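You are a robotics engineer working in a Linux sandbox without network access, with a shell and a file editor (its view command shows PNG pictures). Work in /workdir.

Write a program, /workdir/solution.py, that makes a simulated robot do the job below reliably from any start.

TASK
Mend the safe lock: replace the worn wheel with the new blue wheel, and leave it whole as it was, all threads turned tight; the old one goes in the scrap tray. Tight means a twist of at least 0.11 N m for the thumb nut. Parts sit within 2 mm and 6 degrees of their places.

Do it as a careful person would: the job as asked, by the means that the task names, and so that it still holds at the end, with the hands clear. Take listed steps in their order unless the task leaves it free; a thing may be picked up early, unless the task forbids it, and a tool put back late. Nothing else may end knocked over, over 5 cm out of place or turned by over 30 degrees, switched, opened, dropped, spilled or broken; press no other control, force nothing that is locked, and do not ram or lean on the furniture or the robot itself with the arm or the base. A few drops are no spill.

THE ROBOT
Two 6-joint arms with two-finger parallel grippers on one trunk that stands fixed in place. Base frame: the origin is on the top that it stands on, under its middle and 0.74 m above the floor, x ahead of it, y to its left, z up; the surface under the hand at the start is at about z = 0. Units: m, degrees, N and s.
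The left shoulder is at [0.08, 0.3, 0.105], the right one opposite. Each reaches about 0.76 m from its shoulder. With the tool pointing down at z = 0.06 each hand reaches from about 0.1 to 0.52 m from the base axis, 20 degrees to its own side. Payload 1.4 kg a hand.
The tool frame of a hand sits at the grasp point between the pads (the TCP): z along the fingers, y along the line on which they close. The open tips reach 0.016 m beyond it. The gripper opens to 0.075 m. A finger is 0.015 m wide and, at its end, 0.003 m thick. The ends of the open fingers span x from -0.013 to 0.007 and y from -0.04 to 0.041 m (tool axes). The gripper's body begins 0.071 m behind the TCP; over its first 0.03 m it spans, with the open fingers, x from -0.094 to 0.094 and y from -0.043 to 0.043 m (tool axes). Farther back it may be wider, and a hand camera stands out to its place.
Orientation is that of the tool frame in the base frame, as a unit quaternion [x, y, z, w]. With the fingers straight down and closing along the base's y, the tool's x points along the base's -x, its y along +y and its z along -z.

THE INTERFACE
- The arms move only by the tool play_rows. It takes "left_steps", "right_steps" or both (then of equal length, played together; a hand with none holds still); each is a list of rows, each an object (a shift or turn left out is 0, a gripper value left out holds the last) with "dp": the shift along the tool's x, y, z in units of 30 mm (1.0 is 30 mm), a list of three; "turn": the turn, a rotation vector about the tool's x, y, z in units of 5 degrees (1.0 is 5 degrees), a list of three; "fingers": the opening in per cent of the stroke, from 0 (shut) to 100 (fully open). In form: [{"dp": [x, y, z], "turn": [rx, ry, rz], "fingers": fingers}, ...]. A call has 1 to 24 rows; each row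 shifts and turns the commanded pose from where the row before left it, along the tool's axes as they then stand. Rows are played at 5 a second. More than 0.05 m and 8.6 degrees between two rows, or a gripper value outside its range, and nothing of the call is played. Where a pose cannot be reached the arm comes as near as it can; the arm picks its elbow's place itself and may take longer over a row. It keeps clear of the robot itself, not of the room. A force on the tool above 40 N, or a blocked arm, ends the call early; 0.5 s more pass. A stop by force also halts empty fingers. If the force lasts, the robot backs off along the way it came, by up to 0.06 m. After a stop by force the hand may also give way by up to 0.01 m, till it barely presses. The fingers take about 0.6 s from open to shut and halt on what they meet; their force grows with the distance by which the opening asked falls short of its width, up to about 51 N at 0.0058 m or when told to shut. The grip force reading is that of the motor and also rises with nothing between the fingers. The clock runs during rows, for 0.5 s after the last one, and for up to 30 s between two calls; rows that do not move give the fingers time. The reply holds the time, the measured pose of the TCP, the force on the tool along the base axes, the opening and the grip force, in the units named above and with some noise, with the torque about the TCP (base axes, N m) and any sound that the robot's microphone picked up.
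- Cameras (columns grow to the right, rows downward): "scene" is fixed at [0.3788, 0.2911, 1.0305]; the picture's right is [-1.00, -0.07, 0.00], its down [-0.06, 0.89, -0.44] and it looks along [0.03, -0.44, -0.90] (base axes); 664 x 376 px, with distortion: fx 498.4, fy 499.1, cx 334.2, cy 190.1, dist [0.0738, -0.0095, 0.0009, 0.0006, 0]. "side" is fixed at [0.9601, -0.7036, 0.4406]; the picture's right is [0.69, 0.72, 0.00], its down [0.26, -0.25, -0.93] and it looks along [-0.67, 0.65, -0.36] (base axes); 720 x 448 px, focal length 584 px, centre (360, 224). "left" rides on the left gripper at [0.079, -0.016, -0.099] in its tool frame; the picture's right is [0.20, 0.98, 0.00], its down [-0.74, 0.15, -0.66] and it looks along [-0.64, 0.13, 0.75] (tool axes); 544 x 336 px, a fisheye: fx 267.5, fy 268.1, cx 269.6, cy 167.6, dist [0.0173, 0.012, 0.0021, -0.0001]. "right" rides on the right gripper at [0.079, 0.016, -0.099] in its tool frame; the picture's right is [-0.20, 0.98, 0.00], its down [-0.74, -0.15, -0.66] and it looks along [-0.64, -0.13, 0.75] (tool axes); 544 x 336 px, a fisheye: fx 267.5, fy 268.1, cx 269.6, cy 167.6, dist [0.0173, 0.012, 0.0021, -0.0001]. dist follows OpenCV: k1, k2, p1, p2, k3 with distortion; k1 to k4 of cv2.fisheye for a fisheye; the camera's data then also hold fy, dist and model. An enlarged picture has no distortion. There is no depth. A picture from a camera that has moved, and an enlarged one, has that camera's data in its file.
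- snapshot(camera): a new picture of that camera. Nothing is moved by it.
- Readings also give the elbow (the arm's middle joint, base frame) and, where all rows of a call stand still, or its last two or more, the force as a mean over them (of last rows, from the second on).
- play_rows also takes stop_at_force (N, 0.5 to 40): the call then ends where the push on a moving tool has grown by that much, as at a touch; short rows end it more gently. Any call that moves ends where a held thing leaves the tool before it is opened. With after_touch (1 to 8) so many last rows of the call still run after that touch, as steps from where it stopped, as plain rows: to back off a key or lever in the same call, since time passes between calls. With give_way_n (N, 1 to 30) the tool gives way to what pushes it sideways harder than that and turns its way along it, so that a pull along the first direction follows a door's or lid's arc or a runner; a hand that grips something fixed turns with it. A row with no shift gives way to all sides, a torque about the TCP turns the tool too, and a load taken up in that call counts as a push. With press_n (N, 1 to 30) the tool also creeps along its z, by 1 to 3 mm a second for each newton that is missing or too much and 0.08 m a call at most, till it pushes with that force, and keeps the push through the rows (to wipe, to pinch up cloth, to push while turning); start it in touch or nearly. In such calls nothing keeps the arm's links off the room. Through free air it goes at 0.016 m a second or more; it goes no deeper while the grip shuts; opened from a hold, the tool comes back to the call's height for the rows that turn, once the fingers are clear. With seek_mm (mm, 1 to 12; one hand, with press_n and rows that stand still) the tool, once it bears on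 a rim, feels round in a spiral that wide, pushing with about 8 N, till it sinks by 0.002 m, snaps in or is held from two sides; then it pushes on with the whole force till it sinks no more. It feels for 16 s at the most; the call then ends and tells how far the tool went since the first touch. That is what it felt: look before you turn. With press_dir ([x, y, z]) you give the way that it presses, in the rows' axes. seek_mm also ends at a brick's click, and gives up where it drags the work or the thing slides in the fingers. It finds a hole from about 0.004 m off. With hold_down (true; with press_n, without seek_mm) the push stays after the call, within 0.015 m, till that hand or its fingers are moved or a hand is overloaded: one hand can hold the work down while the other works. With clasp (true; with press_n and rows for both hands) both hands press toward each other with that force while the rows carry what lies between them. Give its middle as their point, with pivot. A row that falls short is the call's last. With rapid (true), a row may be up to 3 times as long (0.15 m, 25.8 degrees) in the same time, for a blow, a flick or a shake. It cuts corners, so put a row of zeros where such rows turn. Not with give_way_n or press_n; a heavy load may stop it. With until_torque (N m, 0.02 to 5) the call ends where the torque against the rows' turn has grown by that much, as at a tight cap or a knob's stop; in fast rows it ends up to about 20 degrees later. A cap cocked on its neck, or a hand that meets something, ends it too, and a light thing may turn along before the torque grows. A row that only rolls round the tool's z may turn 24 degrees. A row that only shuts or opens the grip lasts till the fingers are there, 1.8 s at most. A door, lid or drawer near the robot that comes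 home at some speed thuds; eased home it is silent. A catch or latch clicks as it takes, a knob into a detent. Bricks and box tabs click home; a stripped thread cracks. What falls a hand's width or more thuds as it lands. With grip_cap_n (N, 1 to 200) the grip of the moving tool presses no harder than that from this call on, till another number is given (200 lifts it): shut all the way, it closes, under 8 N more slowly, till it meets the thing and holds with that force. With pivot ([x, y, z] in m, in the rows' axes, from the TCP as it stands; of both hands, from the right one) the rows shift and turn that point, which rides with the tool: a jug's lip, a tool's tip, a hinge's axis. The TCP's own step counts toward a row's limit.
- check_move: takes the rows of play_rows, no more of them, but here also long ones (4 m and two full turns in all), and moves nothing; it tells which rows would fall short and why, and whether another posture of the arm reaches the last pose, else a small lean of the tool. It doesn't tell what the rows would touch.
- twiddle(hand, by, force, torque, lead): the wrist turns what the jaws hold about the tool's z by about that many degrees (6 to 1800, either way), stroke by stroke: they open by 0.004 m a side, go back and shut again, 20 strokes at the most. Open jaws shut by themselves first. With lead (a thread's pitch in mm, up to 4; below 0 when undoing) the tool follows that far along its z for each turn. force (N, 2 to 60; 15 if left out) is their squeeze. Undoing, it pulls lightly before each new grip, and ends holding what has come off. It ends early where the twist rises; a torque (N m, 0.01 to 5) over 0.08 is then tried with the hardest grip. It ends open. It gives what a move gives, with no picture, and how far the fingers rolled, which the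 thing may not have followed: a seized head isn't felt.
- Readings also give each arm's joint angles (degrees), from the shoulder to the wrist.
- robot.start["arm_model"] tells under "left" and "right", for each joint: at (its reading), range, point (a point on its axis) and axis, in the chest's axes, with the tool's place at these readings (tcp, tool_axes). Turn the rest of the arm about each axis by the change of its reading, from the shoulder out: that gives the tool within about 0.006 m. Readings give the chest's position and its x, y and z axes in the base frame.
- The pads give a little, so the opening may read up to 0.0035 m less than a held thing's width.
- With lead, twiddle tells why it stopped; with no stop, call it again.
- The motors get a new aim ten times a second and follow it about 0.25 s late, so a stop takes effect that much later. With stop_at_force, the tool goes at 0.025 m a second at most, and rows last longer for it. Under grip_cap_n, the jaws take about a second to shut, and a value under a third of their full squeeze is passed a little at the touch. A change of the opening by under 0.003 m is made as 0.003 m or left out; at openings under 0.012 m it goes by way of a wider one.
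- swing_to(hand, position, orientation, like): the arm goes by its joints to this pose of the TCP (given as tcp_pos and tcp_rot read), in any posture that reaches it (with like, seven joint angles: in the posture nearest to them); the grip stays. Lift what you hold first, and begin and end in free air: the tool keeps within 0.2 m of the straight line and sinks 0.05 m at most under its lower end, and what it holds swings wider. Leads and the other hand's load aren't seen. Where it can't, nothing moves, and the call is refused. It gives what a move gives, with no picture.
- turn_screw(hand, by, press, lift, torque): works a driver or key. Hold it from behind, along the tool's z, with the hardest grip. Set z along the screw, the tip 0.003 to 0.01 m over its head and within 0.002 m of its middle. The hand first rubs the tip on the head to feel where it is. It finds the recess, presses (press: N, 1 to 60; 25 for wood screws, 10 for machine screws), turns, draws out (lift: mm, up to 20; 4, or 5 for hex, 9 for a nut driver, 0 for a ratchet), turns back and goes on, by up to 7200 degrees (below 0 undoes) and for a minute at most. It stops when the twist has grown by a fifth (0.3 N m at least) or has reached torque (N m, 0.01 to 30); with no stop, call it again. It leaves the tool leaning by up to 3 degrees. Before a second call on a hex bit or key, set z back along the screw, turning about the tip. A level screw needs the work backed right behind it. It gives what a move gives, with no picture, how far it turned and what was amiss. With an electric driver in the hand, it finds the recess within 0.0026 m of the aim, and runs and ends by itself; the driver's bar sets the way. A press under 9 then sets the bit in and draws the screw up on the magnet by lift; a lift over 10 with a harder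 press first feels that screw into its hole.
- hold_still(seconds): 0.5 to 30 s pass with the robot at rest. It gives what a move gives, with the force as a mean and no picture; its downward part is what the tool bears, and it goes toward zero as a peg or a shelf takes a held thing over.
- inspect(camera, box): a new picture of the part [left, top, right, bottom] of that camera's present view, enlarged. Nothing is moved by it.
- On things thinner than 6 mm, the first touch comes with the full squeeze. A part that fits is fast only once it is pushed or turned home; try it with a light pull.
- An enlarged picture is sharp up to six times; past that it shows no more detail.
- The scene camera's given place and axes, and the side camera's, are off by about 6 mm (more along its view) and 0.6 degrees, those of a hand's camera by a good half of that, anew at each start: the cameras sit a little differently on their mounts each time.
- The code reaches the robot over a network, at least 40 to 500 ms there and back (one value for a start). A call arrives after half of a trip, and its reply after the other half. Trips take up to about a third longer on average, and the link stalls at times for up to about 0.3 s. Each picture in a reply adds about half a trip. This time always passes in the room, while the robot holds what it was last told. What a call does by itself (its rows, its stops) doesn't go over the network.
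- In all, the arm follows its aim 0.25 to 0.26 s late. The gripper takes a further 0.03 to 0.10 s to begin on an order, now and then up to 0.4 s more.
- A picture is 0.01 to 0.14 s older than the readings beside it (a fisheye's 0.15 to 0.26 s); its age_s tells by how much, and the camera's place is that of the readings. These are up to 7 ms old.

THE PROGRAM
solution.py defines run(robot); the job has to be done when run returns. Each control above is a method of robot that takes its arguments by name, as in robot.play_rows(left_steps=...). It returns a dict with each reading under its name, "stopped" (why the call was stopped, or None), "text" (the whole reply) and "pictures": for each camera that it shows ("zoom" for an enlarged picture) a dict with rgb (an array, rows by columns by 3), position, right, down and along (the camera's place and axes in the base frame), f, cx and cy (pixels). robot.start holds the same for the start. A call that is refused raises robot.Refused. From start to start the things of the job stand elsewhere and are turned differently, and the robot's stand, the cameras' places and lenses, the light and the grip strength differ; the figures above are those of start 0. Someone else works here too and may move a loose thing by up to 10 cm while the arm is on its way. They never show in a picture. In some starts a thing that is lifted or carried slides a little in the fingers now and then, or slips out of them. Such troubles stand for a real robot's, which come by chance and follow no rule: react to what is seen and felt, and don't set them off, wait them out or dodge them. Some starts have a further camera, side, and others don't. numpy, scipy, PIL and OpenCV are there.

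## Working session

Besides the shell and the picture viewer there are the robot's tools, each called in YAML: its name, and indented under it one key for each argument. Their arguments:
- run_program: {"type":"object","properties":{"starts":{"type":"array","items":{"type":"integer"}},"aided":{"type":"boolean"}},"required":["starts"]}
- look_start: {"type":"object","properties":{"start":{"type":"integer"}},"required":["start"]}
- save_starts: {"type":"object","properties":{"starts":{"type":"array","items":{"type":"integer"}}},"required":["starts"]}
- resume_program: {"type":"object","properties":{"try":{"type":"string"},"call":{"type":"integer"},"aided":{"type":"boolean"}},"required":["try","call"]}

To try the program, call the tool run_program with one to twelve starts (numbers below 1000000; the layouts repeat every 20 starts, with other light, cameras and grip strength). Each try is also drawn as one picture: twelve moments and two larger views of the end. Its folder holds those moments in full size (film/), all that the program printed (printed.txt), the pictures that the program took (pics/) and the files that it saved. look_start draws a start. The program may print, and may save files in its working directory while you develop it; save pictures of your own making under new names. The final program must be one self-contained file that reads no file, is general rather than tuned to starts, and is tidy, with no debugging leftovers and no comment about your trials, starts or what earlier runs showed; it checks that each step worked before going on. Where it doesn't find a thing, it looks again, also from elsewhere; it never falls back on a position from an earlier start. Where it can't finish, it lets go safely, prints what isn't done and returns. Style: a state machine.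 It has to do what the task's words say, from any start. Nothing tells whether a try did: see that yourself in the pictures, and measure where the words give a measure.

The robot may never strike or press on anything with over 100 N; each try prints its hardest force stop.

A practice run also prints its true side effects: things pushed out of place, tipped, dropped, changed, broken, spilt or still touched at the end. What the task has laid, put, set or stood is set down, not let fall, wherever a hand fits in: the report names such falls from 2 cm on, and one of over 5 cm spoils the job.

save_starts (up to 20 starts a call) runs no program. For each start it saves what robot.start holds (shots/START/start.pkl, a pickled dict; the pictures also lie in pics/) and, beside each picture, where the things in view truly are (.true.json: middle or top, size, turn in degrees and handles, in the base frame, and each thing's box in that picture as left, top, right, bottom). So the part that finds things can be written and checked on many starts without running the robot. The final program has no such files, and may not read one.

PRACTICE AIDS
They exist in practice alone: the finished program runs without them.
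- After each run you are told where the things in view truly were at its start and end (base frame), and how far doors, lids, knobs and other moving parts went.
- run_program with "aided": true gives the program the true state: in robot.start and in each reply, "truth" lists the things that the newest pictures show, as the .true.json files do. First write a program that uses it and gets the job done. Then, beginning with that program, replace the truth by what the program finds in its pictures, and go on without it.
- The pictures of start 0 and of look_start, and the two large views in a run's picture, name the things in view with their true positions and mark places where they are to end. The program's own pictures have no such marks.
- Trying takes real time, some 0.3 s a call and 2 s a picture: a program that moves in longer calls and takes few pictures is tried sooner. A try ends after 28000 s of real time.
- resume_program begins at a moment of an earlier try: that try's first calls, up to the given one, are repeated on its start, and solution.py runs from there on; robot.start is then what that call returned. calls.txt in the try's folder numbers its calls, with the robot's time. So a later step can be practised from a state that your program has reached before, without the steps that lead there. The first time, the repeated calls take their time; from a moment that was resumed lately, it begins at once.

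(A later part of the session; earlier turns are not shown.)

```bash
cd /workdir; cat src/g_job.py
```

```text
# ---------------------------------------------------------------- the job

ASIDE, SCRAP, UPRIGHT = "laid aside", "put in the scrap tray", "turned upright"
LOCK, RETIGHTENED = "fitted", "tightened again with both nuts on"
STEPS = ([(part, ASIDE) for part in (*NUTS, HOOD, CAM, RED_WHEEL, SPACER)] + [(WORN_WHEEL, SCRAP)]
         + [(part, LOCK) for part in (NEW_WHEEL, SPACER, RED_WHEEL, CAM, HOOD, *NUTS)]
         + [(nut, RETIGHTENED) for nut in NUTS])
SPARES = (NEW_WHEEL, STAND.height), (TRAY, 0.0)
TROUBLES_PER_STEP = 16
MOST_TURNING = 12 * 360 * DEG


class Job:
    """A state machine: each state is a method that does its work, checks it, and returns the next state."""

    def __init__(self, robot):
        self.arms = [Arm(robot, side) for side in ("left", "right")]
        self.bench = Bench(robot)
        self.arm = self.hand = self.home = None
        self.steps, self.astray, self.lost_at, self.leaflet_seen = list(STEPS), False, {}, False
        self.threaded, self.undone, self.thread, self.idle_twists = set(NUTS), dict.fromkeys(NUTS, 0.0), 0.0, [0.0]
        self.further_turns = NUTS * 2
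        self.resume = self.find_lock

    @property
    def part(self):
        return self.steps[0][0]

    @property
    def destination(self):
        return self.steps[0][1]

    # -- getting ready

    def find_lock(self):
        """Look with the scene camera; if that does not do, again with one hand after the other drawn back."""
        lock = self.spot_lock()
        for arm in self.arms:
            if lock is None:
                start = arm.goal
                self.draw_back(arm)
                lock = self.spot_lock()
                arm.move(start, stride=15 * MM)
        if lock is None:
            raise Trouble("the lock is not made out")
        bench = self.bench
        bench.places[BASE] = upright(lock[:3, 3] * (1, 1, 0), yaw_of(lock))
        bench.leaflet = bench.places[BASE] @ frame((0, BASE.width / 2 + 10 * MM, 0))
        for part, destination in STEPS:
            if destination in (ASIDE, SCRAP):
                bench.places[part] = bench.seat(part)
                bench.seated.add(part)
        return self.choose_arm

    def spot_lock(self):
        bench = self.bench
        if not bench.search(CLOSED_LOCK, bench.scene, np.array([0.35, 0.0, 0.0]), 0.55):
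            return None
        lock = bench.places.pop(CLOSED_LOCK)
        oriented = bench.orient_lock(lock, bench.scene)
        return None if oriented is None else upright(lock[:3, 3], yaw_of(oriented))

    @staticmethod
    def draw_back(arm):
        arm.regain_aim()
        arm.shift((-0.13, 0, 0), stride=15 * MM)

    def choose_arm(self):
        """The nearer arm works, unless it stands behind the lock, where the leaflet is in its way."""
        bench, lock = self.bench, self.bench.places[BASE]
        self.arms.sort(key=lambda arm: arm.reach(lock[:3, 3]) + 0.5 * max(0, carry(inverse(lock), arm.pivots[0])[1]))
        self.arm = bench.arm = self.arms[0]
        self.hand, self.home = Hand(self.arm, bench), self.arm.goal
        bench.see_bare()
        self.leaflet_seen = bench.find_leaflet(bench.scene)
        self.draw_back(self.arm)
        for thing, level in SPARES:
            bench.search(thing, bench.scene, lock[:3, 3] + UP * level, 0.45)
        self.home, self.resume = self.arm.goal, self.check_camera
        return self.check_camera

    def check_camera(self):
        """Turn the hand till its fingertips stand out well from what lies behind them."""
        arm, tries = self.arm, []
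        for degrees in 0, 50, 90, -50, -90:
            swing = turn(UP * degrees * DEG * np.sign(self.home[1, 3]))
            arm.move(frame(self.home[:3, 3], swing @ self.home[:3, :3]), opening=FULL_OPENING)
            tries.append(arm.find_mount())
            if tries[-1][1] > 0.9:
                break
        mount, share = max(tries, key=lambda one: one[1])
        if share < GOOD_SHARE:
            raise Trouble("the hand camera does not make out the fingertips")
        arm.mount, self.resume = mount, self.check_arm
        return self.check_arm

    def check_arm(self):
        """Look at the lock from several places to learn how far the readings are off, and feel the joints' friction."""
        arm, lock = self.arm, self.bench.places[BASE]
        along = min(yaw_of(lock), yaw_of(lock) + np.pi, key=lambda yaw: abs(wrapped(yaw - arm.bearing(lock[:3, 3]))))
        for back, swing, height, room in (45, 0, 100, 55), (20, 25, 90, 20), (0, -20, 85, 10), (0, 0, 90, 10):
            tool = tool_at(carry(upright(lock[:3, 3], along), np.array([-back, 0, height]) * MM), along + swing * DEG)
            arm.move(tool)
            arm.ease_to(tool)
            self.bench.see_lock(room * MM)
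        arm.find_friction()
        self.resume = self.find_spares
        return self.find_spares

    def find_spares(self):
        bench, lock = self.bench, self.bench.places[BASE][:3, 3]
        for thing, level in SPARES:
            if thing not in bench.places and not any(
                    bench.search(thing, eye, lock + UP * level, 0.45) for eye in self.outlooks(lock)):
                raise Trouble(f"the {thing.name} is nowhere to be seen")
        self.leaflet_seen = self.leaflet_seen or any(map(bench.find_leaflet, self.outlooks(lock)))
        bench.places[STAND] = upright(bench.places[NEW_WHEEL][:3, 3] * (1, 1, 0))
        idle = self.arms[1]
        if length(idle.goal[:2, 3] - bench.places[TRAY][:2, 3]) < 0.25:
            idle.regain_aim()
            idle.shift(UP * 0.12, stride=15 * MM)
        self.resume = self.next_move
        return self.next_move

    def outlooks(self, centre):
        """Offers the cameras in turn, with the hand where it is and then at other places round the centre."""
        self.hand.rise()
        for tool in [None, *self.hand.viewpoints(centre), self.home]:
            if tool is not None:
                self.hand.travel(tool, opening=None if self.bench.held else FULL_OPENING)
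            yield from (self.arm, self.bench.scene)

    def find_again(self, thing):
        """Look for the thing round its last place, then farther off; gives the form in which it lies."""
        bench = self.bench
        last = bench.places.pop(thing)
        lost_at = self.lost_at.setdefault(thing, last[:3, 3] * (1, 1, 0))
        ring = [turn(UP * k * 60 * DEG) @ (1.5 * SEARCH_SPAN, 0, 0) for k in range(6)]
        try:
            for centre in lost_at + [np.zeros(3), *ring]:
                for eye in self.outlooks(centre) if bench.room_to_leaflet(centre) > -SEARCH_SPAN / 2 else ():
                    form = bench.look_round(thing, eye, upright(centre, yaw_of(last)))
                    if form:
                        return form
        finally:
            bench.places.setdefault(thing, last)
        raise Trouble(f"the {thing.name} is nowhere to be seen")

    # -- one part after the other

    def next_move(self):
        if not self.steps:
            return self.withdraw
        if self.part in self.threaded:
            return self.loosen if self.destination == ASIDE else self.run_down
        if not self.bench.held:
            return self.find_part if self.astray else self.approach
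        if self.destination == SCRAP:
            return self.scrap
        if self.destination == UPRIGHT and self.hand.can_tip():
            return self.tip
        if self.destination in (ASIDE, UPRIGHT):
            return self.lay_aside
        fits = self.hand.suits(self.part, self.bench.in_hand, self.bench.seat(self.part), 0.2 * DEG)
        return self.insert if fits else self.lay_aside

    def step_done(self):
        print(f"{self.part.name}: {self.destination}")
        self.steps.pop(0)
        return self.next_move

    def strokes(self):
        return self.hand.choose_strokes(carry(self.bench.seat(self.part), UP * 6 * MM))

    def loosen(self):
        arm, hand, nut, stroke = self.arm, self.hand, self.part, self.strokes()[::-1]
        while self.undone[nut] < MOST_TURNING:
            hand.reach_for_nut(nut, stroke[0])
            hand.pinch_nut(nut, FULL_GRIP)
            arm.move(*stroke[1::2], stroke[-1], swing=STROKE_SWING, rapid=True)
            self.undone[nut] += STROKE_STEP * (len(stroke) - 1)
            if hand.comes_free():
                self.threaded.remove(nut)
                self.undone[nut] = self.thread = max(self.thread, self.undone[nut])
                hand.now_holding(nut, upright(carry(arm.pose(), (0, 0, TIP)) - UP * 1.5 * MM, yaw_of(self.bench.seat(nut))))
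                arm.squeeze(CARRYING_GRIP)
                hand.rise()
                self.bench.see_held()
                return self.next_move
            hand.unpinch_nut(nut)
        self.undone[nut] = 0
        raise Trouble(f"the {nut.name} does not come off")

    def grasp(self):
        """A grasp in which the part can go straight on; failing that, any in which it can be taken, however tight."""
        hand, part, pose = self.hand, self.part, self.bench.places[self.part]
        if part in FALLEN_NUTS:
            suitable = (grasp for grasp in part.grasps if hand.suits(part, grasp, pose))
            grasp = next(itertools.islice(suitable, hand.setbacks // 2 * 3, None), None)
        else:
            grasp = hand.choose_grasp(part, pose, self.bench.seat(part))
        for gap in GAP, 0.5 * MM, -2 * MM:
            grasp = hand.choose_grasp(part, pose, gap=gap) if grasp is None else grasp
        if grasp is None:
            self.astray = True
            raise Trouble(f"the fingers cannot get at the {part.name}")
        return grasp

    def approach(self):
        """Make sure from a safe height that the part lies where it was last seen."""
        hand, bench, part = self.hand, self.bench, self.part
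        if part not in bench.seated:
            hand.travel(hand.raised(bench.places[part] @ inverse(self.grasp())), opening=part.width + JAW_ROOM)
            if not bench.see(part, 16 * MM):
                return self.find_part
        return self.pick

    def find_part(self):
        bench = self.bench
        if self.destination == UPRIGHT:
            fallen, _ = self.steps.pop(0)
            bench.places[self.part] = bench.places.pop(fallen)
        part, self.astray = self.part, True
        bench.seated.discard(part)
        form = self.find_again(part)
        self.astray, foot = False, bench.places[form][:3, 3]
        if form is not part:
            del bench.places[part]
            self.steps.insert(0, (form, UPRIGHT))
        elif self.destination == SCRAP and TRAY.distance(bench.places[TRAY], foot) == 0:
            return self.step_done
        elif length(foot[:2] - bench.seat(part)[:2, 3]) < 4 * MM and foot[2] < part.entry:
            bench.seated.add(part)
            self.threaded |= {part} & set(NUTS)
        raise Trouble(f"the {form.name} lay elsewhere than expected")

    def pick(self):
        hand, bench, part = self.hand, self.bench, self.part
        expected, grasp = bench.places[part], self.grasp()
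        hand.hover(part, grasp, 8 * MM)
        if part in bench.seated:
            bench.see_lock()
        if not bench.see(part):
            return self.find_part
        if length(difference(bench.places[part], expected)[3:]) > 5 * DEG:
            raise Trouble(f"the {part.name} is turned otherwise than thought")
        self.lost_at.clear()
        hand.take(part, grasp)
        hand.rise()
        bench.see_held()
        return self.next_move

    def tip(self):
        self.hand.tip()
        return self.find_part

    def lay_aside(self):
        hand, bench, part, taken = self.hand, self.bench, self.part, []
        while not hand.set_down(pose := hand.choose_spot(part, taken)):
            taken.append(pose[:3, 3])
            hand.rise()
        if not bench.see(part):
            raise Trouble(f"the {part.name} is not where it was laid")
        if self.destination != ASIDE:
            raise Trouble(f"the {part.name} has to be taken anew")
        return self.step_done

    def scrap(self):
        hand, bench, part = self.hand, self.bench, self.part
        if not hand.lay_in_tray():
            self.find_again(TRAY)
            raise Trouble("the scrap tray is not where it was")
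        hand.rise()
        if not bench.see(part, 25 * MM) or TRAY.distance(bench.places[TRAY], bench.places[part][:3, 3]) > 0:
            raise Trouble(f"the {part.name} is not seen in the tray")
        return self.step_done

    def insert(self):
        hand, bench, part = self.hand, self.bench, self.part
        if not hand.thread_on(part):
            print(f"The {part.name} does not go on in this grasp.")
            return self.lay_aside
        if part in NUTS:
            return self.start_thread
        if hand.lower(bench.held_pose()[2, 3] - part.seat[2, 3], 4 * MM) > 2.5 * MM:
            bench.see_held()
            if hand.lower(bench.held_pose()[2, 3] - part.seat[2, 3], 6 * MM) > 2.5 * MM:
                raise Trouble(f"the {part.name} sticks on its way down")
        hand.let_go()
        bench.seated.add(part)
        return self.check_seat

    def check_seat(self):
        bench, part = self.bench, self.part
        yaw = yaw_of(bench.places[part])
        bench.places[part] = upright(bench.seat(part)[:3, 3], yaw)
        self.arm.ease_to(self.arm.goal)
        bench.see_lock()
        if not bench.see(part, 4 * MM):
            raise Trouble(f"the {part.name} is not seen in its place")
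        off = difference(bench.places[part], bench.seat(part))
        if length(off[:3]) > 1.8 * MM or (part is not SPACER and abs(off[5]) > 3.5 * DEG):
            raise Trouble(f"the {part.name} sits {length(off[:3]) / MM:.1f} mm and {off[5] / DEG:.1f} degrees off")
        return self.step_done

    def start_thread(self):
        """Press the nut lightly on the thread and give it its first turn before letting go."""
        arm, hand, bench, nut = self.arm, self.hand, self.bench, self.part
        hand.lower(bench.held_pose()[2, 3] - nut.seat[2, 3] - 5 * MM, 3 * MM)
        axis = frame(bench.seat(nut)[:3, 3])
        twists = [axis @ upright((0, 0, 0), -k * STROKE_STEP) @ inverse(axis) @ arm.goal for k in range(1, 21)]
        arm.move(*itertools.takewhile(lambda tool: arm.margin(tool) > 1.5 * DEG, twists), swing=8 * DEG)
        hand.let_go()
        bench.seated.add(nut)
        self.threaded.add(nut)
        return self.run_down

    def run_down(self):
        """Turn the nut as far as it was undone, in a grip so light that it slips once the nut is down."""
        arm, hand, nut, stroke = self.arm, self.hand, self.part, self.strokes()
        while self.undone[nut] > STROKE_STEP:
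            hand.reach_for_nut(nut, stroke[0])
            hand.pinch_nut(nut, LIGHT_GRIP)
            self.undone[nut] -= STROKE_STEP * (len(stroke) - 1)
            arm.move(*(shifted(tool, -UP * MM) for tool in (*stroke[1::2], stroke[-1])), swing=STROKE_SWING, rapid=True)
            self.idle_twists.append(arm.twist())
            hand.unpinch_nut(nut)
        self.bench.places[nut] = self.bench.seat(nut)
        return self.tighten

    def tighten(self):
        """Turn on in a firm grip till it slips round the nut, with even its mean twist above what counts as tight.

        Drawing the hood down with one nut can slacken the other, so they take turns till the last had no slack.
        """
        arm, hand, nut, stroke = self.arm, self.hand, self.part, self.strokes()
        sweep, idle = stroke[max(0, len(stroke) // 2 - 5):][:11], np.median(self.idle_twists[-12:])
        for attempt, force in enumerate([FIRM_GRIP] * 4 + [1.3 * FIRM_GRIP] * 8):
            hand.reach_for_nut(nut, sweep[0])
            hand.pinch_nut(nut, force)
            twists = []
            for tool in sweep[1:]:
                arm.move(tool, swing=3 * DEG)
                twists.append(arm.twist() - idle)
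            hand.unpinch_nut(nut)
            if np.mean(twists) > TIGHT and np.mean(twists[:len(twists) // 2]) > 0.75 * TIGHT:
                if attempt and len(self.steps) == 1 and self.further_turns:
                    self.steps.append((self.further_turns.pop(0), RETIGHTENED))
                print(f"{nut.name}: turned with {np.mean(twists):.2f} N m in the mean, {max(twists):.2f} N m at the most")
                return self.check_nut
        self.steps.insert(0, (nut, ASIDE))
        raise Trouble(f"the {nut.name} does not get tight")

    def check_nut(self):
        bench, nut = self.bench, self.part
        self.arm.shift(UP * 16 * MM)
        bench.see_lock()
        if not bench.see(nut, 4 * MM) or bench.places[nut][2, 3] > nut.seat[2, 3] + 1.8 * MM:
            raise Trouble(f"the {nut.name} is not seen down on the hood")
        return self.step_done

    # -- endings and mishaps

    def withdraw(self):
        self.hand.travel(self.home, opening=FULL_OPENING)
        print("The lock is mended.")

    def recover(self):
        """Get the hand into free air, and take note if a part has left it."""
        arm, bench = self.arm, self.bench
        if arm:
            part = bench.held
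            self.hand.setbacks += part is None
            if part and not self.hand.holds(part):
                bench.places[part] = upright(bench.held_pose()[:3, 3] * (1, 1, 0), yaw_of(bench.held_pose()))
                bench.held, self.astray = None, True
            if self.steps and not bench.held:
                arm.open_to(self.part.width + JAW_ROOM)
            self.hand.rise()
            arm.regain_aim()
        return self.resume

    def give_up(self):
        """Lay down what is held, and take the hand out of the way."""
        if self.arm:
            self.recover()
            if self.bench.held:
                self.hand.set_down(self.hand.choose_spot(self.bench.held))
            self.hand.travel(self.home)


def run(robot):
    job, troubles = Job(robot), Counter()
    state = job.find_lock
    while state and max(troubles.values(), default=0) <= TROUBLES_PER_STEP + 3:
        try:
            state = state()
        except (Trouble, ValueError, robot.Refused) as trouble:
            print(f"Trouble: {trouble}.")
            troubles.update(job.steps[:1] or [None])
            state = job.recover if max(troubles.values()) <= TROUBLES_PER_STEP else job.give_up
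    for part, destination in job.steps:
        print(f"Not done: the {part.name} is not {destination}.")
```

```bash
cd /workdir; cat src/e_bench.py; cat src/c_models.py
```

```text
# ---------------------------------------------------------------- what lies where

GOOD_SHARE = 0.6
LEVEL = 4 * DEG
SEARCH_SPAN = 0.13
GRID_STEP = 5 * MM
GRID = level_grid((0, 0), 0.45, GRID_STEP, 0.0)


class Bench:
    """What is known of the things on the bench, and the ways of seeing them."""

    def __init__(self, robot):
        self.scene, self.arm = SceneCamera(robot), None
        self.places, self.seated = {}, set()
        self.held = self.in_hand = self.leaflet = None
        self.once_bare = False

    def seat(self, part):
        return self.places[BASE] @ part.seat

    def held_pose(self):
        return self.arm.pose() @ self.in_hand

    def view(self, eye, points, subjects=()):
        picture, camera = eye.look(points)
        blockers = [(thing.shape, pose) for thing, pose in self.places.items()
                    if thing not in subjects and thing not in (STAND, TRAY)]
        if eye is self.arm:
            tool = camera @ inverse(eye.mount)
            blockers.append((finger_bodies(eye.opening()), tool))
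            if self.held and self.held not in subjects:
                blockers.append((self.held.shape, tool @ self.in_hand))
        return View(picture, camera, blockers)

    def sight_tool(self, room=10 * MM):
        """Where the tool is believed to be, and where it truly is, going by the lock, which is screwed down."""
        lock = self.places[BASE]
        shape = BASE.shape.joined(*((part.shape, inverse(lock) @ pose)
                                    for part, pose in self.places.items() if part in self.seated))
        view = self.view(self.arm, BASE.cage(lock, room), self.seated | {BASE})
        tool, in_sight = view.pose @ inverse(self.arm.mount), len(view.outline(shape, lock)[0])
        if in_sight < 25 and self.held is HOOD:
            return tool, tool
        slack = (10, 10, 10, 3, 3, 3) if in_sight > 150 else (1.5, 1.5, 1.5, 0.3, 0.3, 0.4)
        match = fit(shape, lock, view, slack)
        if match.share < 0.8 and in_sight > 150:
            guesses = scan(shape, lock, view, room + 15 * MM, 2.5 * MM, np.arange(-6, 7, 3) * DEG, best=3)
            rough = [fit(shape, guess, view, slack, 7 * MM).pose for guess in guesses]
            match = best_of([match] + [fit(shape, pose, view, slack) for pose in rough])
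        if match.share < GOOD_SHARE:
            raise Trouble("the hand camera does not make out the lock")
        return tool, lock @ inverse(match.pose) @ tool

    def see_lock(self, room=10 * MM):
        self.arm.learn(*self.sight_tool(room))

    def see_held(self):
        """Learn how the held part sits between the fingers; tells whether it was made out."""
        part = self.held
        view = self.view(self.arm, part.cage(self.held_pose(), 8 * MM), [part])
        tool, shape = view.pose @ inverse(self.arm.mount), Shape().joined((part.shape, self.in_hand))
        match = fit(shape, tool, view, (3, 1, 2, 0.7, 2, 0.5), 3 * MM)
        if match.share < 0.8:
            pad, slides = frame((0, 0, TIP - 4 * MM)), np.arange(0, part.height - part.hold, 3 * MM)
            for pivot, slide in itertools.product((0, -8, 8, -16, 16), slides):
                guess = tool @ pad @ frame((0, 0, slide), turn((0, pivot * DEG, 0))) @ inverse(pad)
                other = fit(shape, guess, view, (4, 1, 4, 0.7, 6, 0.5), 4 * MM)
                match = other if other.count > 1.1 * match.count and other.share > 0.7 else match
        if match.share < 0.5:
            return False
        spin = 0.0 if part.notch is None else notch_turn(view, match.pose @ self.in_hand, part)
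        self.in_hand = inverse(tool) @ match.pose @ self.in_hand @ upright((0, 0, 0), spin)
        if abs(spin) > 10 * DEG:
            raise Trouble(f"the notch of the {part.name} lies elsewhere than thought")
        return True

    def match(self, thing, guess, view, eye, span, any_turn):
        """The best fit of the thing's outline within span of the guess."""
        step = max(span / 16, thing.radius / 35, 0.6 * MM)

        def best_near(start, sway):
            slack = (5, 5, 4 if eye is self.arm else 10, sway, sway, 5 if thing.period else 0.01)
            poses = scan(thing.shape, start, view, span, step, thing.yaws(step, any_turn), best=2)
            poses += [pose @ upright((0, 0, 0), np.pi) for pose in poses if thing.period > np.pi]
            poses += [fit(thing.shape, pose, view, (15, 15, 12, 1.5, 1.5, 5), 16 * MM).pose for pose in poses if thing is TRAY]
            return best_of(fit(thing.shape, pose, view, slack, 2 * MM + step) for pose in poses)

        level = best_near(upright(guess[:3, 3], yaw_of(guess)), 0.7)
        aslant = best_near(guess, 4) if tilt_of(guess) > LEVEL else level
        return aslant if aslant.share > level.share + 0.08 else level

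    def recognise(self, thing, guess, eye, span, any_turn=False, least=GOOD_SHARE):
        """Look for the thing within span of the guess, and note its place if it is there."""
        view = self.view(eye, thing.cage(guess, span + any_turn * (thing.radius - thing.width / 2)), [thing])
        pose, share, count = match = self.match(thing, guess, view, eye, span, any_turn)
        if share < least or count < 0.35 * len(view.outline(thing.shape, pose, clipped=False)[0]):
            return False
        rivals = (self.match(form, guess, view, eye, span + 5 * MM, True) for form in forms_of(thing)[1:] if eye is self.arm)
        if best_of([match, *rivals]) is not match:
            return False
        if eye is not self.arm:
            sight = pose[:3, 3] - view.pose[:3, 3]
            pose = shifted(pose, sight * (guess[2, 3] - pose[2, 3]) / sight[2])
        elif thing.notch is not None:
            pose = pose @ upright((0, 0, 0), notch_turn(view, pose, thing))
        self.places[thing] = pose if tilt_of(pose) > LEVEL and eye is self.arm else upright(pose[:3, 3], yaw_of(pose))
        return True

    def orient_lock(self, lock, eye):
        """The lock's pose with its x toward the bolt, or None if the picture does not tell which end that is."""
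        view, votes = self.view(eye, CLOSED_LOCK.cage(lock, 10 * MM)), 0
        lock = fit(CLOSED_LOCK.shape, lock, view, (10, 10, 10, 1, 1, 2)).pose
        view.blockers = [(HOOD.shape, lock @ HOOD.seat)] + [(nut.shape, lock @ nut.seat) for nut in NUTS]
        ends = {1: lock, -1: lock @ upright((0, 0, 0), np.pi)}
        for way, pose in ends.items():
            bolt, screws = view.hits(Shape(BOLT), pose), view.hits(Shape(*SCREWS[:2]), pose)
            if len(bolt) >= 6 and bolt.mean() > 0.5:
                votes += way
            elif len(bolt) >= 6 and bolt.mean() < 0.25 and screws.sum() > 0.6 * len(screws):
                votes -= way
        return ends.get(np.sign(votes))

    def see(self, thing, span=10 * MM):
        return self.recognise(thing, self.places[thing], self.arm, span)

    def search(self, thing, eye, centre, span):
        """Look over the whole bench round the centre, then closely at the likeliest patches."""
        view = self.view(eye, level_grid(centre, span, span / 2, 0.0).reshape(-1, 3))
        found = patches(view, thing.tint, thing.patch, centre + UP * thing.height, span)
        yaw = yaw_of(self.places.get(BASE, np.eye(4)))
        return any(self.recognise(thing, upright(point - UP * thing.height, yaw), eye, 0.55 * thing.radius, True)
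                   for point in found[:4])

    def find_leaflet(self, eye):
        """Look for the leaflet, which leans back somewhere behind the lock; its frame lies in the middle of its foot."""
        guess = self.places[BASE] @ frame((0, 0.17, 0))
        view = self.view(eye, np.vstack([level_grid(guess[:3, 3], 0.3, 0.3, z) for z in (0, 0.26)]).reshape(-1, 3))
        poses = scan(LEAFLET, guess, view, 0.18, 8 * MM, np.arange(-30, 31, 3) * DEG, best=4)
        match = best_of(fit(LEAFLET, pose @ frame((0, back * MM, 0)), view, (15, 15, 1, 0.5, 0.5, 5), 10 * MM)
                        for pose in poses for back in (-24, -12, 0, 12))
        seen = match.share > GOOD_SHARE and match.count > 200
        self.leaflet = match.pose if seen else self.leaflet
        return seen

    def room_to_leaflet(self, points):
        """How far the nearest of the points is in front of the leaflet or beside it."""
        x, y, z = carry(inverse(self.leaflet), points).T
        return np.maximum(z / 2 - y, abs(x) - LEAFLET_WIDTH / 2).min()

    def may_lie(self, thing, foot):
        """Whether the thing can have come to rest there."""
        on_post = thing is not HOOD and length(foot[:2] - self.places[BASE][:2, 3]) < 8 * MM
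        lowest, highest = WORN_WHEEL.seat[2, 3] - 2 * MM if on_post else -8 * MM, 20 * MM
        for other, pose in self.places.items():
            if other is not thing and isinstance(other, Part) and length((foot - pose[:3, 3]) * (1, 1, 2)) < 8 * MM:
                return False
            if other not in (thing, TRAY, *self.seated) and other.distance(pose, foot) <= 0:
                lowest = lowest if thing is NEW_WHEEL and other is STAND else max(lowest, pose[2, 3] + 4 * MM)
                highest = max(highest, pose[2, 3] + other.height + 4 * MM)
        return lowest < foot[2] < highest and self.room_to_leaflet(foot) > 0

    def guesses(self, thing, view, middle, yaw, span, count):
        """The likeliest forms and poses of the thing on the level of the middle, within span of it."""
        step = max(2 * MM, thing.radius / 14)
        poses = scan(thing.shape, upright(middle, yaw), view, span, step, thing.yaws(step, True), 4 * count)
        found = [(thing, pose) for pose in poses if self.may_lie(thing, pose[:3, 3])][:count]
        for form in forms_of(thing)[1:]:
            feet = patches(view, form.tint, form.patch, middle + UP * form.hold, span) - UP * form.hold
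            for foot in [foot for foot in feet if self.may_lie(form, foot)][:count // 2]:
                found.append((form, scan(form.shape, upright(foot), view, 6 * step, step, form.yaws(step / 2, True))[0]))
        return found

    def look_round(self, thing, eye, pose):
        """Look round that pose for a thing that was moved or has dropped; gives the form in which it lies."""
        centre, yaw, near = pose[:3, 3], yaw_of(pose), eye is self.arm
        view = self.view(eye, level_grid(centre, SEARCH_SPAN, SEARCH_SPAN / 2, 0.0).reshape(-1, 3))
        guesses = self.guesses(thing, view, centre + UP * 2 * MM, yaw, SEARCH_SPAN, 6)
        for base, level in (STAND, 12), (BASE, 8), (BASE, 21), (BASE, 36), (BASE, 52):
            middle = self.places[base][:3, 3] + UP * level * MM
            if near and thing is not TRAY and length(centre - middle) < SEARCH_SPAN + base.radius:
                guesses += self.guesses(thing, view, middle, yaw, base.length / 2, 2)
        aslant = [turn(UP * k * 60 * DEG) @ (25 * DEG, 0, 0) for k in range(6)]
        for forms, leans, sway in [(forms_of(thing), [np.zeros(3)], 0.7)] + [([thing], aslant, 15)] * near:
            candidates = []
            for form, guess in (one for one in guesses if one[0] in forms):
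                slack = (8, 8, 4, sway, sway, 8 if form.period else 0.01)
                rough = best_of(fit(form.shape, guess @ frame(axes=turn(lean)), view, slack, 5 * MM) for lean in leans)
                pose, share, count = fit(form.shape, rough.pose, view, slack, 3 * MM)
                facing = unit(view.pose[:3, 3] - pose[:3, 3]) @ pose[:3, 2]
                if share > 0.5 and count > 30 and facing > 0.45 and self.may_lie(form, pose[:3, 3]):
                    candidates.append((count * share, form, pose))
            for _, form, pose in sorted(candidates, key=lambda one: -one[0])[:2 + len(forms)]:
                if self.recognise(form, pose, eye, 5 * MM, least=GOOD_SHARE if form in FALLEN_NUTS else 0.75):
                    if self.may_lie(form, self.places[form][:3, 3]):
                        return form
                    del self.places[form]
        return None

    def work_area(self):
        """The grid's points, and which of them lie in front of the lock and in easy reach."""
        points = carry(self.places[BASE], GRID)
        return points, (GRID[..., 1] < 5 * MM) & (length(points) > 0.15) & (abs(self.arm.reach(points) - 0.32) < 0.115)

    def see_bare(self):
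        """Which points of the grid have the bench's own colour just now."""
        points, area = self.work_area()
        view = self.view(self.scene, points[area])
        pixels = view.project(points)
        tones = cv2.GaussianBlur(np.log(view.sample(pixels) + 8), (0, 0), 1)
        tones -= np.median(tones[area & view.inside(pixels)], axis=0)
        light = tones.mean(-1)
        bare = view.inside(pixels) & (length(tones - light[..., None]) < 0.11) & (light > -0.6) & (light < 0.3)
        self.once_bare = self.once_bare | bare
        return bare

    def free_spots(self, part, avoid=()):
        """Bare places for the part, the handiest first; all lie between things that stand on the bench."""
        points, usable = self.work_area()
        standing = [self.arm.pivots[0], self.arm.pivots[0] * (1, -1, 1)]
        for thing in BASE, TRAY, STAND:
            standing.extend(thing.cage(self.places[thing], 0))
        standing = carry(inverse(self.places[BASE]), standing)
        usable &= ((GRID >= standing.min(0)) & (GRID <= standing.max(0)))[..., :2].all(-1)
        room_now, room_once = (cv2.distanceTransform(mask.astype(np.uint8), cv2.DIST_L2, 5) * GRID_STEP
                               for mask in (self.see_bare(), self.once_bare))
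        usable &= room_once > part.radius
        for thing, pose in self.places.items():
            usable &= thing.distance(pose, points) > part.radius + 20 * MM
        cost = length(GRID) + 0.3 * (room_now < part.radius)
        given = list(avoid)
        for point in points[usable][np.argsort(cost[usable])]:
            if all(length(point - other) > 18 * MM for other in given):
                given.append(point)
                yield point


# ---------------------------------------------------------------- the things of the job

class Thing:
    """Something on the bench. Its frame lies at its foot; measures are given in mm.

    patch: the tint and radius of a patch on its top that gives it away from afar.
    period: the turn in degrees after which it looks the same; 0 for a round thing.
    """

    notch = None

    def __init__(self, name, shape, size, patch, period=0):
        self.name, self.shape, self.period = name, shape, period * DEG
        self.length, self.width, self.height = np.multiply(size, MM)
        self.tint, self.patch = patch[0], patch[1] * MM
        self.radius = np.hypot(self.length, self.width) / 2 if period else self.width / 2

    def distance(self, pose, points):
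        """How far the points are from its footprint, seen from above."""
        local = carry(inverse(pose), points)[..., :2]
        if not self.period:
            return length(local) - self.radius
        return length(np.maximum(abs(local) - (self.length / 2, self.width / 2), 0))

    def yaws(self, step, any_turn):
        """The turns at which to try its outline in a scan with that step."""
        sway = self.period / 2 if any_turn else min(self.period, 12 * DEG)
        return np.linspace(-sway, sway, 2 * int(sway * self.radius / (3 * step)) + 1)

    def cage(self, pose, room):
        """Corners of a box that holds it with room to spare."""
        x, y = self.length / 2 + room, self.width / 2 + room
        return carry(pose, list(itertools.product((-x, x), (-y, y), (0, self.height))))


class Part(Thing):
    """A loose part of the lock.

    hold: how far over its foot the fingertips take it; seat: its place in the lock;
    entry: the height of its foot at which its hole meets the post or stud;
    notch: the width and depth of the notch in its rim, and the angle in degrees at which it lies.
    """

    def __init__(self, name, shape, size, patch, hold, seat, entry, notch=None, period=0):
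        super().__init__(name, shape, size, patch, period)
        self.hold, self.entry, self.seat = hold * MM, entry * MM, frame(np.multiply(seat, MM))
        self.notch = None if notch is None else np.multiply(notch, (MM, MM, DEG))


def mark(x, y, radius, height, tint):
    return disc(x, y, radius, (height, height), tint)


def wheel(name, body, face, patch, level, notch_angle):
    shape = Shape(disc(0, 0, 23, (0.1, 7), body), mark(0, 0, 15, 7, face), mark(0, 0, 6.4, 7, ANY))
    return Part(name, shape, (46, 46, 7), patch, hold=1.5, seat=(0, 0, level), entry=48, notch=(6, 4, notch_angle))


class FallenNut(Part):
    """A thumb nut that has come to rest some other way up.

    rest: the nut's pose in this frame; grasps: those from which the hand can tip it toward upright.
    """

    def __init__(self, name, rest, size, hold, period, grasps):
        super().__init__(name, Shape().joined((NUT_SHAPE, rest)), size, (BRASS, 12), hold, (0, 0, 0), 65, None, period)
        self.axis, self.grasps = rest[:3, 2], grasps


NUT_SHAPE = Shape(disc(0, 0, 12.5, (4.2, 12.7), ANY, crease=ANY), disc(0, 0, 6.4, (0, 4.2), ANY, crease=ANY),
                  mark(0, 0, 2.85, 12.7, ANY), mark(0, 0, 2.85, 0, ANY))
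NUTS = [Part(name, NUT_SHAPE, (25, 25, 12.7), (BRASS, 12), hold=4, seat=(x, 0, 52), entry=65)
        for name, x in (("outer thumb nut", -42), ("bolt-side thumb nut", 42))]
FALLEN_NUTS = [
    FallenNut("thumb nut on its head", frame(UP * 12.7 * MM, turn((0, np.pi, 0))), (25, 25, 12.7), 1.2, 0,
              [inverse(upright((0, 0, 0), yaw * DEG) @ tool_at(np.array([-3, 0, 4.3]) * MM, 0, -34 * DEG))
               for yaw in range(0, 360, 20)]),
    FallenNut("thumb nut on its rim", frame(np.array([-8.45, 0, 12.5]) * MM, turn((0, np.pi / 2, 0))), (17, 25, 25), 8, 360,
              [inverse(tool_at(UP * 8 * MM, 0, lean * DEG)) for lean in (-15, 0)])]
HOOD = Part("hood", Shape(block(0, 0, (53.9, 28.9), (0, 43.85), DARK, foot=False),
                          mark(0, 0, 7, 44.3, BRASS), mark(0, 0, 4.9, 44.3, opposite(BRASS))),
            (108, 58, 44), (DARK, 40), hold=20, seat=(0, 0, 8), entry=24, period=180)
CAM = Part("drive cam", Shape(disc(0, 0, 16.9, (0.5, 7.8), ANY, crease=ANY), mark(0, 0, 6.4, 7.8, ANY)),
           (34, 34, 7.8), (ANY, 17), hold=2.2, seat=(0, 0, 40), entry=48, notch=(8, 4, 0))
SPACER = Part("spacer", Shape(disc(0, 0, 13, (0, 4), ANY), mark(0, 0, 6.4, 4, ANY)),
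              (26, 26, 4), (ANY, 13), hold=0.5, seat=(0, 0, 28.9), entry=48)
RED_WHEEL = wheel("red wheel", GOLD, RED, (RED, 12), 32.9, 220)
WORN_WHEEL = wheel("worn wheel", ANY, ANY, (DARK, 23), 21.6, 140)
NEW_WHEEL = wheel("blue wheel", GOLD, BLUE, (BLUE, 9), 21.6, 140)

BOLT = block(51.7, 0, (20.2, 11.8), (8, 16), BRASS, foot=False)
SCREWS = [mark(x, y, 4.45, 9.3, BRIGHT) for x in (84, -84) for y in (-37, 37)]
BASE = Thing("lock", Shape(block(0, 0, (94.85, 47.75), (0, 7.8), GREEN), *SCREWS, BOLT,
                           disc(0, 0, 23, (10.4, 17.3), BRASS), mark(0, 0, 15, 17.3, GREEN),
                           disc(0, 0, 13, (17.5, 21.5), ANY),
                           disc(0, 0, 6, (21.5, 46.4), ANY, foot=False), disc(0, 0, 5, (46.4, 48), None),
                           *(disc(x, 0, 2.5, (8, 52), None) for x in (-42, 42)),
                           *(disc(x, 0, 2.5, (52, 63.5), BRIGHT, foot=False) for x in (-42, 42))),
             (190, 96, 65), (BRASS, 12), period=360)
CLOSED_LOCK = Thing("lock", BASE.shape.joined(*((part.shape, part.seat) for part in (HOOD, *NUTS))),
                    (190, 96, 65), (BRASS, 12), period=180)
TRAY = Thing("scrap tray", Shape(block(0, 0, (69.3, 54.3), (0, 30), RED, rounding=12)),
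             (140, 110, 30), (RED, 50), period=180)
STAND = Thing("stand", Shape(disc(0, 0, 42, (0, 12), None)), (84, 84, 12), (ANY, 30))
LEAFLET_PRINT = Shape(block(0, 152.5, (210, 152.5), (0, 0), BRIGHT), block(124, 47, (68.5, 35.5), (0, 0), DARK))
LEAFLET = Shape().joined((LEAFLET_PRINT, frame(axes=turn((60 * DEG, 0, 0)))))
LEAFLET_WIDTH = 420 * MM
TRAY_FLOOR = 4 * MM
POST_TOP = 48 * MM


def forms_of(thing):
    """The thing itself, then the other ways in which it can lie."""
    if thing in FALLEN_NUTS:
        return [thing, NUTS[0]] + [form for form in FALLEN_NUTS if form is not thing]
    return [thing] + FALLEN_NUTS * (thing in NUTS)
```

```bash
cd /workdir; cat src/f_hands.py
```

```text
# ---------------------------------------------------------------- handling

CLEAR_HEIGHT = 80 * MM
JAW_ROOM = 14 * MM
GAP = 3 * MM
FULL_GRIP = 200
FIRM_GRIP = 35
CARRYING_GRIP = 14
LIGHT_GRIP = 10
STROKE_STEP = 7.5 * DEG
STROKE_SWING = 16 * DEG
TIGHT = 0.11
TIPPING_LEAN = 47 * DEG
HAND_OUTLINE = np.vstack([wedge.corners for _, wedge in hand_bodies(NEW_WHEEL.width, JAW_ROOM).pieces])
MOST_DRIFT = np.repeat([3.5 * MM, 2 * DEG], 3)


class Hand:
    """The working arm's ways of handling the parts. A grasp is the part's pose in the tool's frame."""

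    def __init__(self, arm, bench):
        self.arm, self.bench = arm, bench
        self.drift, self.setbacks = np.zeros(6), 0

    # -- choosing

    def is_clear(self, part, tool, gap=GAP):
        """Whether the fingers can open and shut round the part there, with that gap between the hand and all else."""
        bench = self.bench
        rims = np.vstack([carry(pose, thing.shape.rims()) for thing, pose in bench.places.items() if thing is not part])
        rims = rims[rims[:, 2] > carry(tool, (0, 0, TIP))[2] - part.hold + 2 * MM]
        return self.room_to_leaflet(tool) > 6 * MM + 2 * gap and (
            not len(rims) or hand_bodies(part.width, JAW_ROOM).gap(carry(inverse(tool), rims)) > gap)

    def room_to_leaflet(self, tool):
        return self.bench.room_to_leaflet(carry(tool, HAND_OUTLINE))

    def suits(self, part, grasp, pose, margin=1 * DEG, gap=GAP):
        """Whether the part can be taken from that pose, or brought to it, in this grasp."""
        arm, tool = self.arm, pose @ inverse(grasp)
        in_lock = BASE.distance(self.bench.places[BASE], pose[:3, 3]) == 0
        lift = in_lock * (max(part.entry, POST_TOP) - part.seat[2, 3])
        return (abs(arm.roll(tool)) < 112 * DEG - margin and abs(tool[2, 1]) < LEVEL and self.is_clear(part, tool, gap)
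                and all(arm.margin(shifted(tool, UP * height)) > margin for height in (0, lift + 15 * MM))
                and not ((length(tool[:2, 3]) < 0.16 or tilt_of(tool) > 2 * LEVEL) and arm.fouls_robot(tool)))

    def choose_grasp(self, part, *poses, gap=GAP):
        """The most upright grasp that suits all these poses of the part, or None; setbacks make it try other sides."""
        favoured = wrapped(self.setbacks // 2 * 66, 180)
        turns = [0] if part.period else sorted(range(-90, 90, 6), key=lambda degrees: abs(degrees - favoured))
        for lean, margin in [(0, 4), (6, 4), (0, 1)] + [(lean, 2) for lean in (-6, 12, -12, 20, -20, 30, -30, 40)]:
            tips = UP * (part.hold + 6 * MM * abs(np.sin(lean * DEG)))
            for degrees, back in itertools.product(turns, (0, 180)):
                grasp = inverse(tool_at(tips, (degrees + back) * DEG, lean * DEG))
                if all(self.suits(part, grasp, pose, margin * DEG, gap) for pose in poses):
                    return grasp
        return None

    def choose_spot(self, part, avoid=()):
        """A pose on the bare bench to which the held part can go, and from which it can be taken further."""
        bench = self.bench
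        onward = part.grasps if part in FALLEN_NUTS else [self.choose_grasp(part, bench.seat(part))]
        for point in bench.free_spots(part, avoid):
            for swing in 0, 30, -30, 60, -60, 90, -90, 135, -135, 180:
                pose = upright(point, yaw_of(bench.places[BASE]) + swing * DEG)
                if self.suits(part, bench.in_hand, pose, 4 * DEG) and any(
                        grasp is None or self.suits(part, grasp, pose, 4 * DEG) for grasp in onward):
                    return pose
        raise Trouble(f"there is no room on the bench for the {part.name}")

    def choose_strokes(self, tips):
        """The tool's poses over the widest clockwise stroke that the arm can make round a nut."""
        arm, best = self.arm, []
        for lean in 0, 8, -8, 16:
            poses = [tool_at(tips, arm.bearing(tips) - k * STROKE_STEP, lean * DEG) for k in range(-15, 16)]
            for fine, run in itertools.groupby(poses, lambda pose: arm.margin(shifted(pose, UP * 10 * MM)) > 1.5 * DEG):
                best = max(best, list(run) if fine else [], key=len)
            if len(best) > 18:
                break
        if len(best) < 6:
            raise Trouble("a thumb nut is out of the arm's reach")
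        spare = max(0, len(best) - 24) // 2
        return best[spare:spare + 24]

    # -- moving

    def lowest(self, tool):
        bench = self.bench
        tips = carry(tool, (0, 0, TIP))[2]
        return min(tips, carry(tool @ bench.in_hand, bench.held.shape.rims())[:, 2].min()) if bench.held else tips

    def raised(self, tool):
        return shifted(tool, UP * max(0, CLEAR_HEIGHT - self.lowest(tool)))

    def rise(self):
        self.arm.move(self.raised(self.arm.goal), stride=8 * MM)

    def travel(self, goal, **options):
        """Go to the goal, if need be over the top of everything on the bench, and well in front of the leaflet."""
        arm, way = self.arm, difference(goal, self.arm.goal)
        if length(way[:2]) > 12 * MM or length(way[3:]) > 8 * DEG:
            self.rise()
            arm.regain_aim()
            route = arm.route(arm.goal, self.raised(goal), 25 * MM, 6.5 * DEG)
            least = min(50 * MM, self.room_to_leaflet(arm.goal), self.room_to_leaflet(route[-1]))
            for k in range(len(route) - 1):
                while self.room_to_leaflet(route[k]) < least:
                    route[k] = shifted(route[k], -self.bench.leaflet[:3, 1] * 4 * MM)
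            arm.move(*route, stride=45 * MM, swing=8 * DEG, **options)
        arm.move(goal, stride=10 * MM, **options)

    def holds(self, part):
        return abs(self.arm.opening() - part.width + 1.5 * MM) < 3 * MM

    def hover(self, part, grasp, height):
        """Bring the open fingertips this high over the part's top."""
        tool = shifted(self.bench.places[part] @ inverse(grasp), UP * (part.height - part.hold + height))
        self.travel(shifted(tool, UP * 8 * MM), opening=part.width + JAW_ROOM)
        if not self.arm.settle(tool, 2 * MM, 2 * MM) and self.arm.pose()[2, 3] > tool[2, 3] + 4 * MM:
            raise Trouble(f"something is in the way over the {part.name}")

    def take(self, part, grasp):
        arm, bench = self.arm, self.bench
        tool = bench.places[part] @ inverse(grasp)
        arm.settle(shifted(tool, UP * (part.height - part.hold + 3 * MM)))
        arm.move(shifted(tool, -UP * 3 * MM * (part is SPACER)), stride=3 * MM)
        for _ in range(3):
            if arm.pose()[2, 3] > tool[2, 3] + 1.5 * MM:
                arm.shift(-UP * 2 * MM)
        arm.relax()
        arm.squeeze(FULL_GRIP if part in (HOOD, *FALLEN_NUTS) else CARRYING_GRIP)
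        if not self.holds(part):
            raise Trouble(f"the fingers missed the {part.name}")
        self.now_holding(part, bench.places[part])

    def now_holding(self, part, pose):
        bench = self.bench
        bench.held, bench.in_hand = part, inverse(self.arm.pose()) @ pose
        bench.in_hand[1, 3] = 0
        self.setbacks = 0
        bench.seated.discard(part)
        del bench.places[part]

    def lower(self, distance, push):
        """Bring the held part down by that distance and push a little beyond; tells how far it is short."""
        arm = self.arm
        level = arm.pose()[2, 3] - distance
        arm.shift(UP * (level - push - arm.goal[2, 3]), stride=3 * MM)
        return arm.pose()[2, 3] - level

    def let_go(self):
        arm, bench, part = self.arm, self.bench, self.bench.held
        arm.relax()
        pose = bench.held_pose()
        arm.open_to(part.width + JAW_ROOM)
        bench.places[part], bench.held = upright(pose[:3, 3], yaw_of(pose)), None
        arm.shift(UP * (part.height - part.hold + 10 * MM))

    def set_down(self, pose):
        """Lay the held part on the bench; tells whether it got there."""
        arm, bench = self.arm, self.bench
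        self.travel(shifted(pose, UP * 14 * MM) @ inverse(bench.in_hand))
        unseen_slide = 0 if bench.see_held() else bench.held.height - bench.held.hold
        arm.settle(shifted(pose, UP * 10 * MM) @ inverse(bench.in_hand), 3 * MM, 3 * MM)
        if self.lower(bench.held_pose()[2, 3], 6 * MM) > 7 * MM + unseen_slide:
            return False
        self.let_go()
        return True

    def thread_on(self, part):
        """Bring the held part's hole onto its post or stud; tells whether it went on.

        Where it lands on top instead, the camera tells how far the hand drifts on its way down,
        and later attempts spread out in a spiral.
        """
        arm, bench = self.arm, self.bench
        seat, sideways = bench.seat(part), np.array([1, 1, 0, 0, 0, 1])

        def over(height, aside=0):
            pose = shifted(seat, UP * (part.entry + height - seat[2, 3]) + aside)
            return nudged(pose, -self.drift) @ inverse(bench.in_hand)

        first = max(10 * MM, (BASE.height + 8 * MM - part.entry) * (part is HOOD))
        self.travel(over(first))
        arm.squeeze(FULL_GRIP)
        arm.settle(over(first), 2 * MM, 3 * MM)
        bench.see_lock()
        bench.see_held()
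        arm.settle(over(first), 1.2 * MM, 3 * MM)
        for attempt in range(14):
            aside = turn(UP * attempt * 137.5 * DEG) @ (0.6 * MM * max(0, attempt - 1) ** 0.5, 0, 0)
            arm.move(over(9 * MM), stride=4 * MM)
            arm.settle(over(6 * MM, aside), across=0.5 * MM)
            start = difference(arm.pose(), over(6 * MM))
            if self.lower(bench.held_pose()[2, 3] - part.entry, 7 * MM) < -3 * MM:
                return True
            miss = difference(bench.sight_tool()[1] @ bench.in_hand, seat) - start
            self.drift = np.clip(self.drift + 0.65 * miss * sideways, -MOST_DRIFT, MOST_DRIFT)
            arm.move(over(6 * MM), stride=4 * MM)
            bench.see_held()
        self.drift = np.zeros(6)
        return False

    def lay_in_tray(self):
        """Set the held wheel on the tray's floor, leaning the hand outward as far as its reach asks for."""
        arm, bench, part = self.arm, self.bench, self.bench.held
        spot = carry(bench.places[TRAY], UP * TRAY_FLOOR)
        spot -= turn(UP * arm.bearing(spot)) @ (20 * MM, 0, 0)
        tool = self.leaning_over(spot + UP * 20 * MM)
        tool = shifted(tool, UP * (spot[2] - self.lowest(tool)))
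        self.travel(self.raised(tool))
        was = bench.places[TRAY]
        if not bench.see(TRAY, 30 * MM):
            return False
        tool = shifted(tool, bench.places[TRAY][:3, 3] - was[:3, 3])
        arm.move(self.raised(tool), shifted(tool, UP * 15 * MM), stride=8 * MM)
        arm.squeeze(FULL_GRIP)
        landed = any(self.lower(8 * MM, 3 * MM) > 4 * MM for _ in range(6))
        floor = self.lowest(arm.pose())
        if not landed or floor > bench.places[TRAY][2, 3] + TRAY.height - 8 * MM:
            raise Trouble("the floor of the scrap tray is not felt where it should be")
        self.let_go()
        bench.places[part][2, 3] = floor
        return True

    def can_tip(self):
        """Whether leaning the hand outward would turn the held, fallen nut far enough toward upright."""
        axis = self.bench.held.axis
        return (tool_at(np.zeros(3), 0, TIPPING_LEAN) @ self.bench.in_hand)[2, :3] @ axis > axis[2] + 0.65

    def tip(self):
        """Set the held, fallen nut down with the hand leaning far outward, so that it settles a quarter turn further."""
        arm, bench, nut = self.arm, self.bench, self.bench.held
        for point, roll in itertools.product(bench.free_spots(HOOD), (0, 25, -25)):
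            yaw = arm.bearing(point) + roll * DEG
            tool = tool_at(point, yaw, TIPPING_LEAN)
            tool = shifted(tool, -UP * self.lowest(tool))
            if (arm.reach(point) > 0.3 and self.is_clear(nut, tool) and arm.margin(tool) > 3 * DEG
                    and arm.margin(tool_at(point + UP * 0.05, yaw)) > 3 * DEG and not arm.fouls_robot(tool)):
                self.travel(shifted(tool, UP * 12 * MM))
                arm.settle(shifted(tool, UP * 8 * MM), 3 * MM, 3 * MM)
                self.lower(self.lowest(arm.pose()), 5 * MM)
                self.let_go()
                self.travel(tool_at(point + UP * CLEAR_HEIGHT, yaw))
                return
        raise Trouble(f"there is no room on the bench to tip the {nut.name}")

    def viewpoints(self, point):
        """Poses high over the bench, clear of the leaflet, from which the hand camera sees the point."""
        arm = self.arm
        for swing in 0, 50, -50, 100, -100:
            yaw = arm.bearing(point) + swing * DEG
            away = (point - turn(UP * yaw) @ (50 * MM, 0, 0) - arm.pivots[0]) * (1, 1, 0)
            tips = arm.pivots[0] * (1, 1, 0) + unit(away) * np.clip(length(away), 0.21, 0.37) + UP * 0.1
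            tool = tool_at(tips, yaw)
            in_front = carry(inverse(self.bench.places[BASE]), tips)[1] < 70 * MM and abs(arm.bearing(tips)) < 100 * DEG
            if in_front and self.room_to_leaflet(tool) > 25 * MM and length(tips[:2]) > 0.15 and arm.margin(tool) > DEG:
                yield tool

    def leaning_over(self, point):
        """The most upright pose of the tool with the fingertips at the point."""
        for lean in range(0, 52, 2):
            tool = tool_at(point, self.arm.bearing(point), lean * DEG)
            if self.arm.margin(tool) > 3 * DEG:
                return tool
        raise Trouble("that place is out of the arm's reach")

    # -- thumb nuts

    def reach_for_nut(self, nut, tool):
        """Bring the open fingers round the nut, at this pose of a stroke."""
        arm, opening = self.arm, nut.width + JAW_ROOM
        if length(arm.goal[:3, 3] - tool[:3, 3]) > 12 * MM:
            above = shifted(tool, UP * 18 * MM)
            self.travel(above, opening=opening)
            arm.settle(above, 2 * MM, 2 * MM)
            self.bench.see_lock()
            arm.settle(above, 1.5 * MM, 2 * MM)
        arm.move(tool, stride=4 * MM, swing=STROKE_SWING, rapid=True)
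        arm.settle(tool, 1.2 * MM, 1.5 * MM, tries=3)

    def pinch_nut(self, nut, force):
        self.arm.squeeze(force)
        if not self.holds(nut):
            self.unpinch_nut(nut)
            raise Trouble(f"the fingers missed the {nut.name}")

    def unpinch_nut(self, nut):
        self.arm.relax()
        self.arm.open_to(nut.width + JAW_ROOM)

    def comes_free(self):
        """Pull lightly at the pinched nut; tells whether it came along."""
        arm, start = self.arm, self.arm.goal
        level = arm.pose()[2, 3]
        arm.shift(UP * 8 * MM)
        if arm.pose()[2, 3] > level + 4 * MM:
            return True
        arm.move(start, stride=8 * MM)
        return False
```

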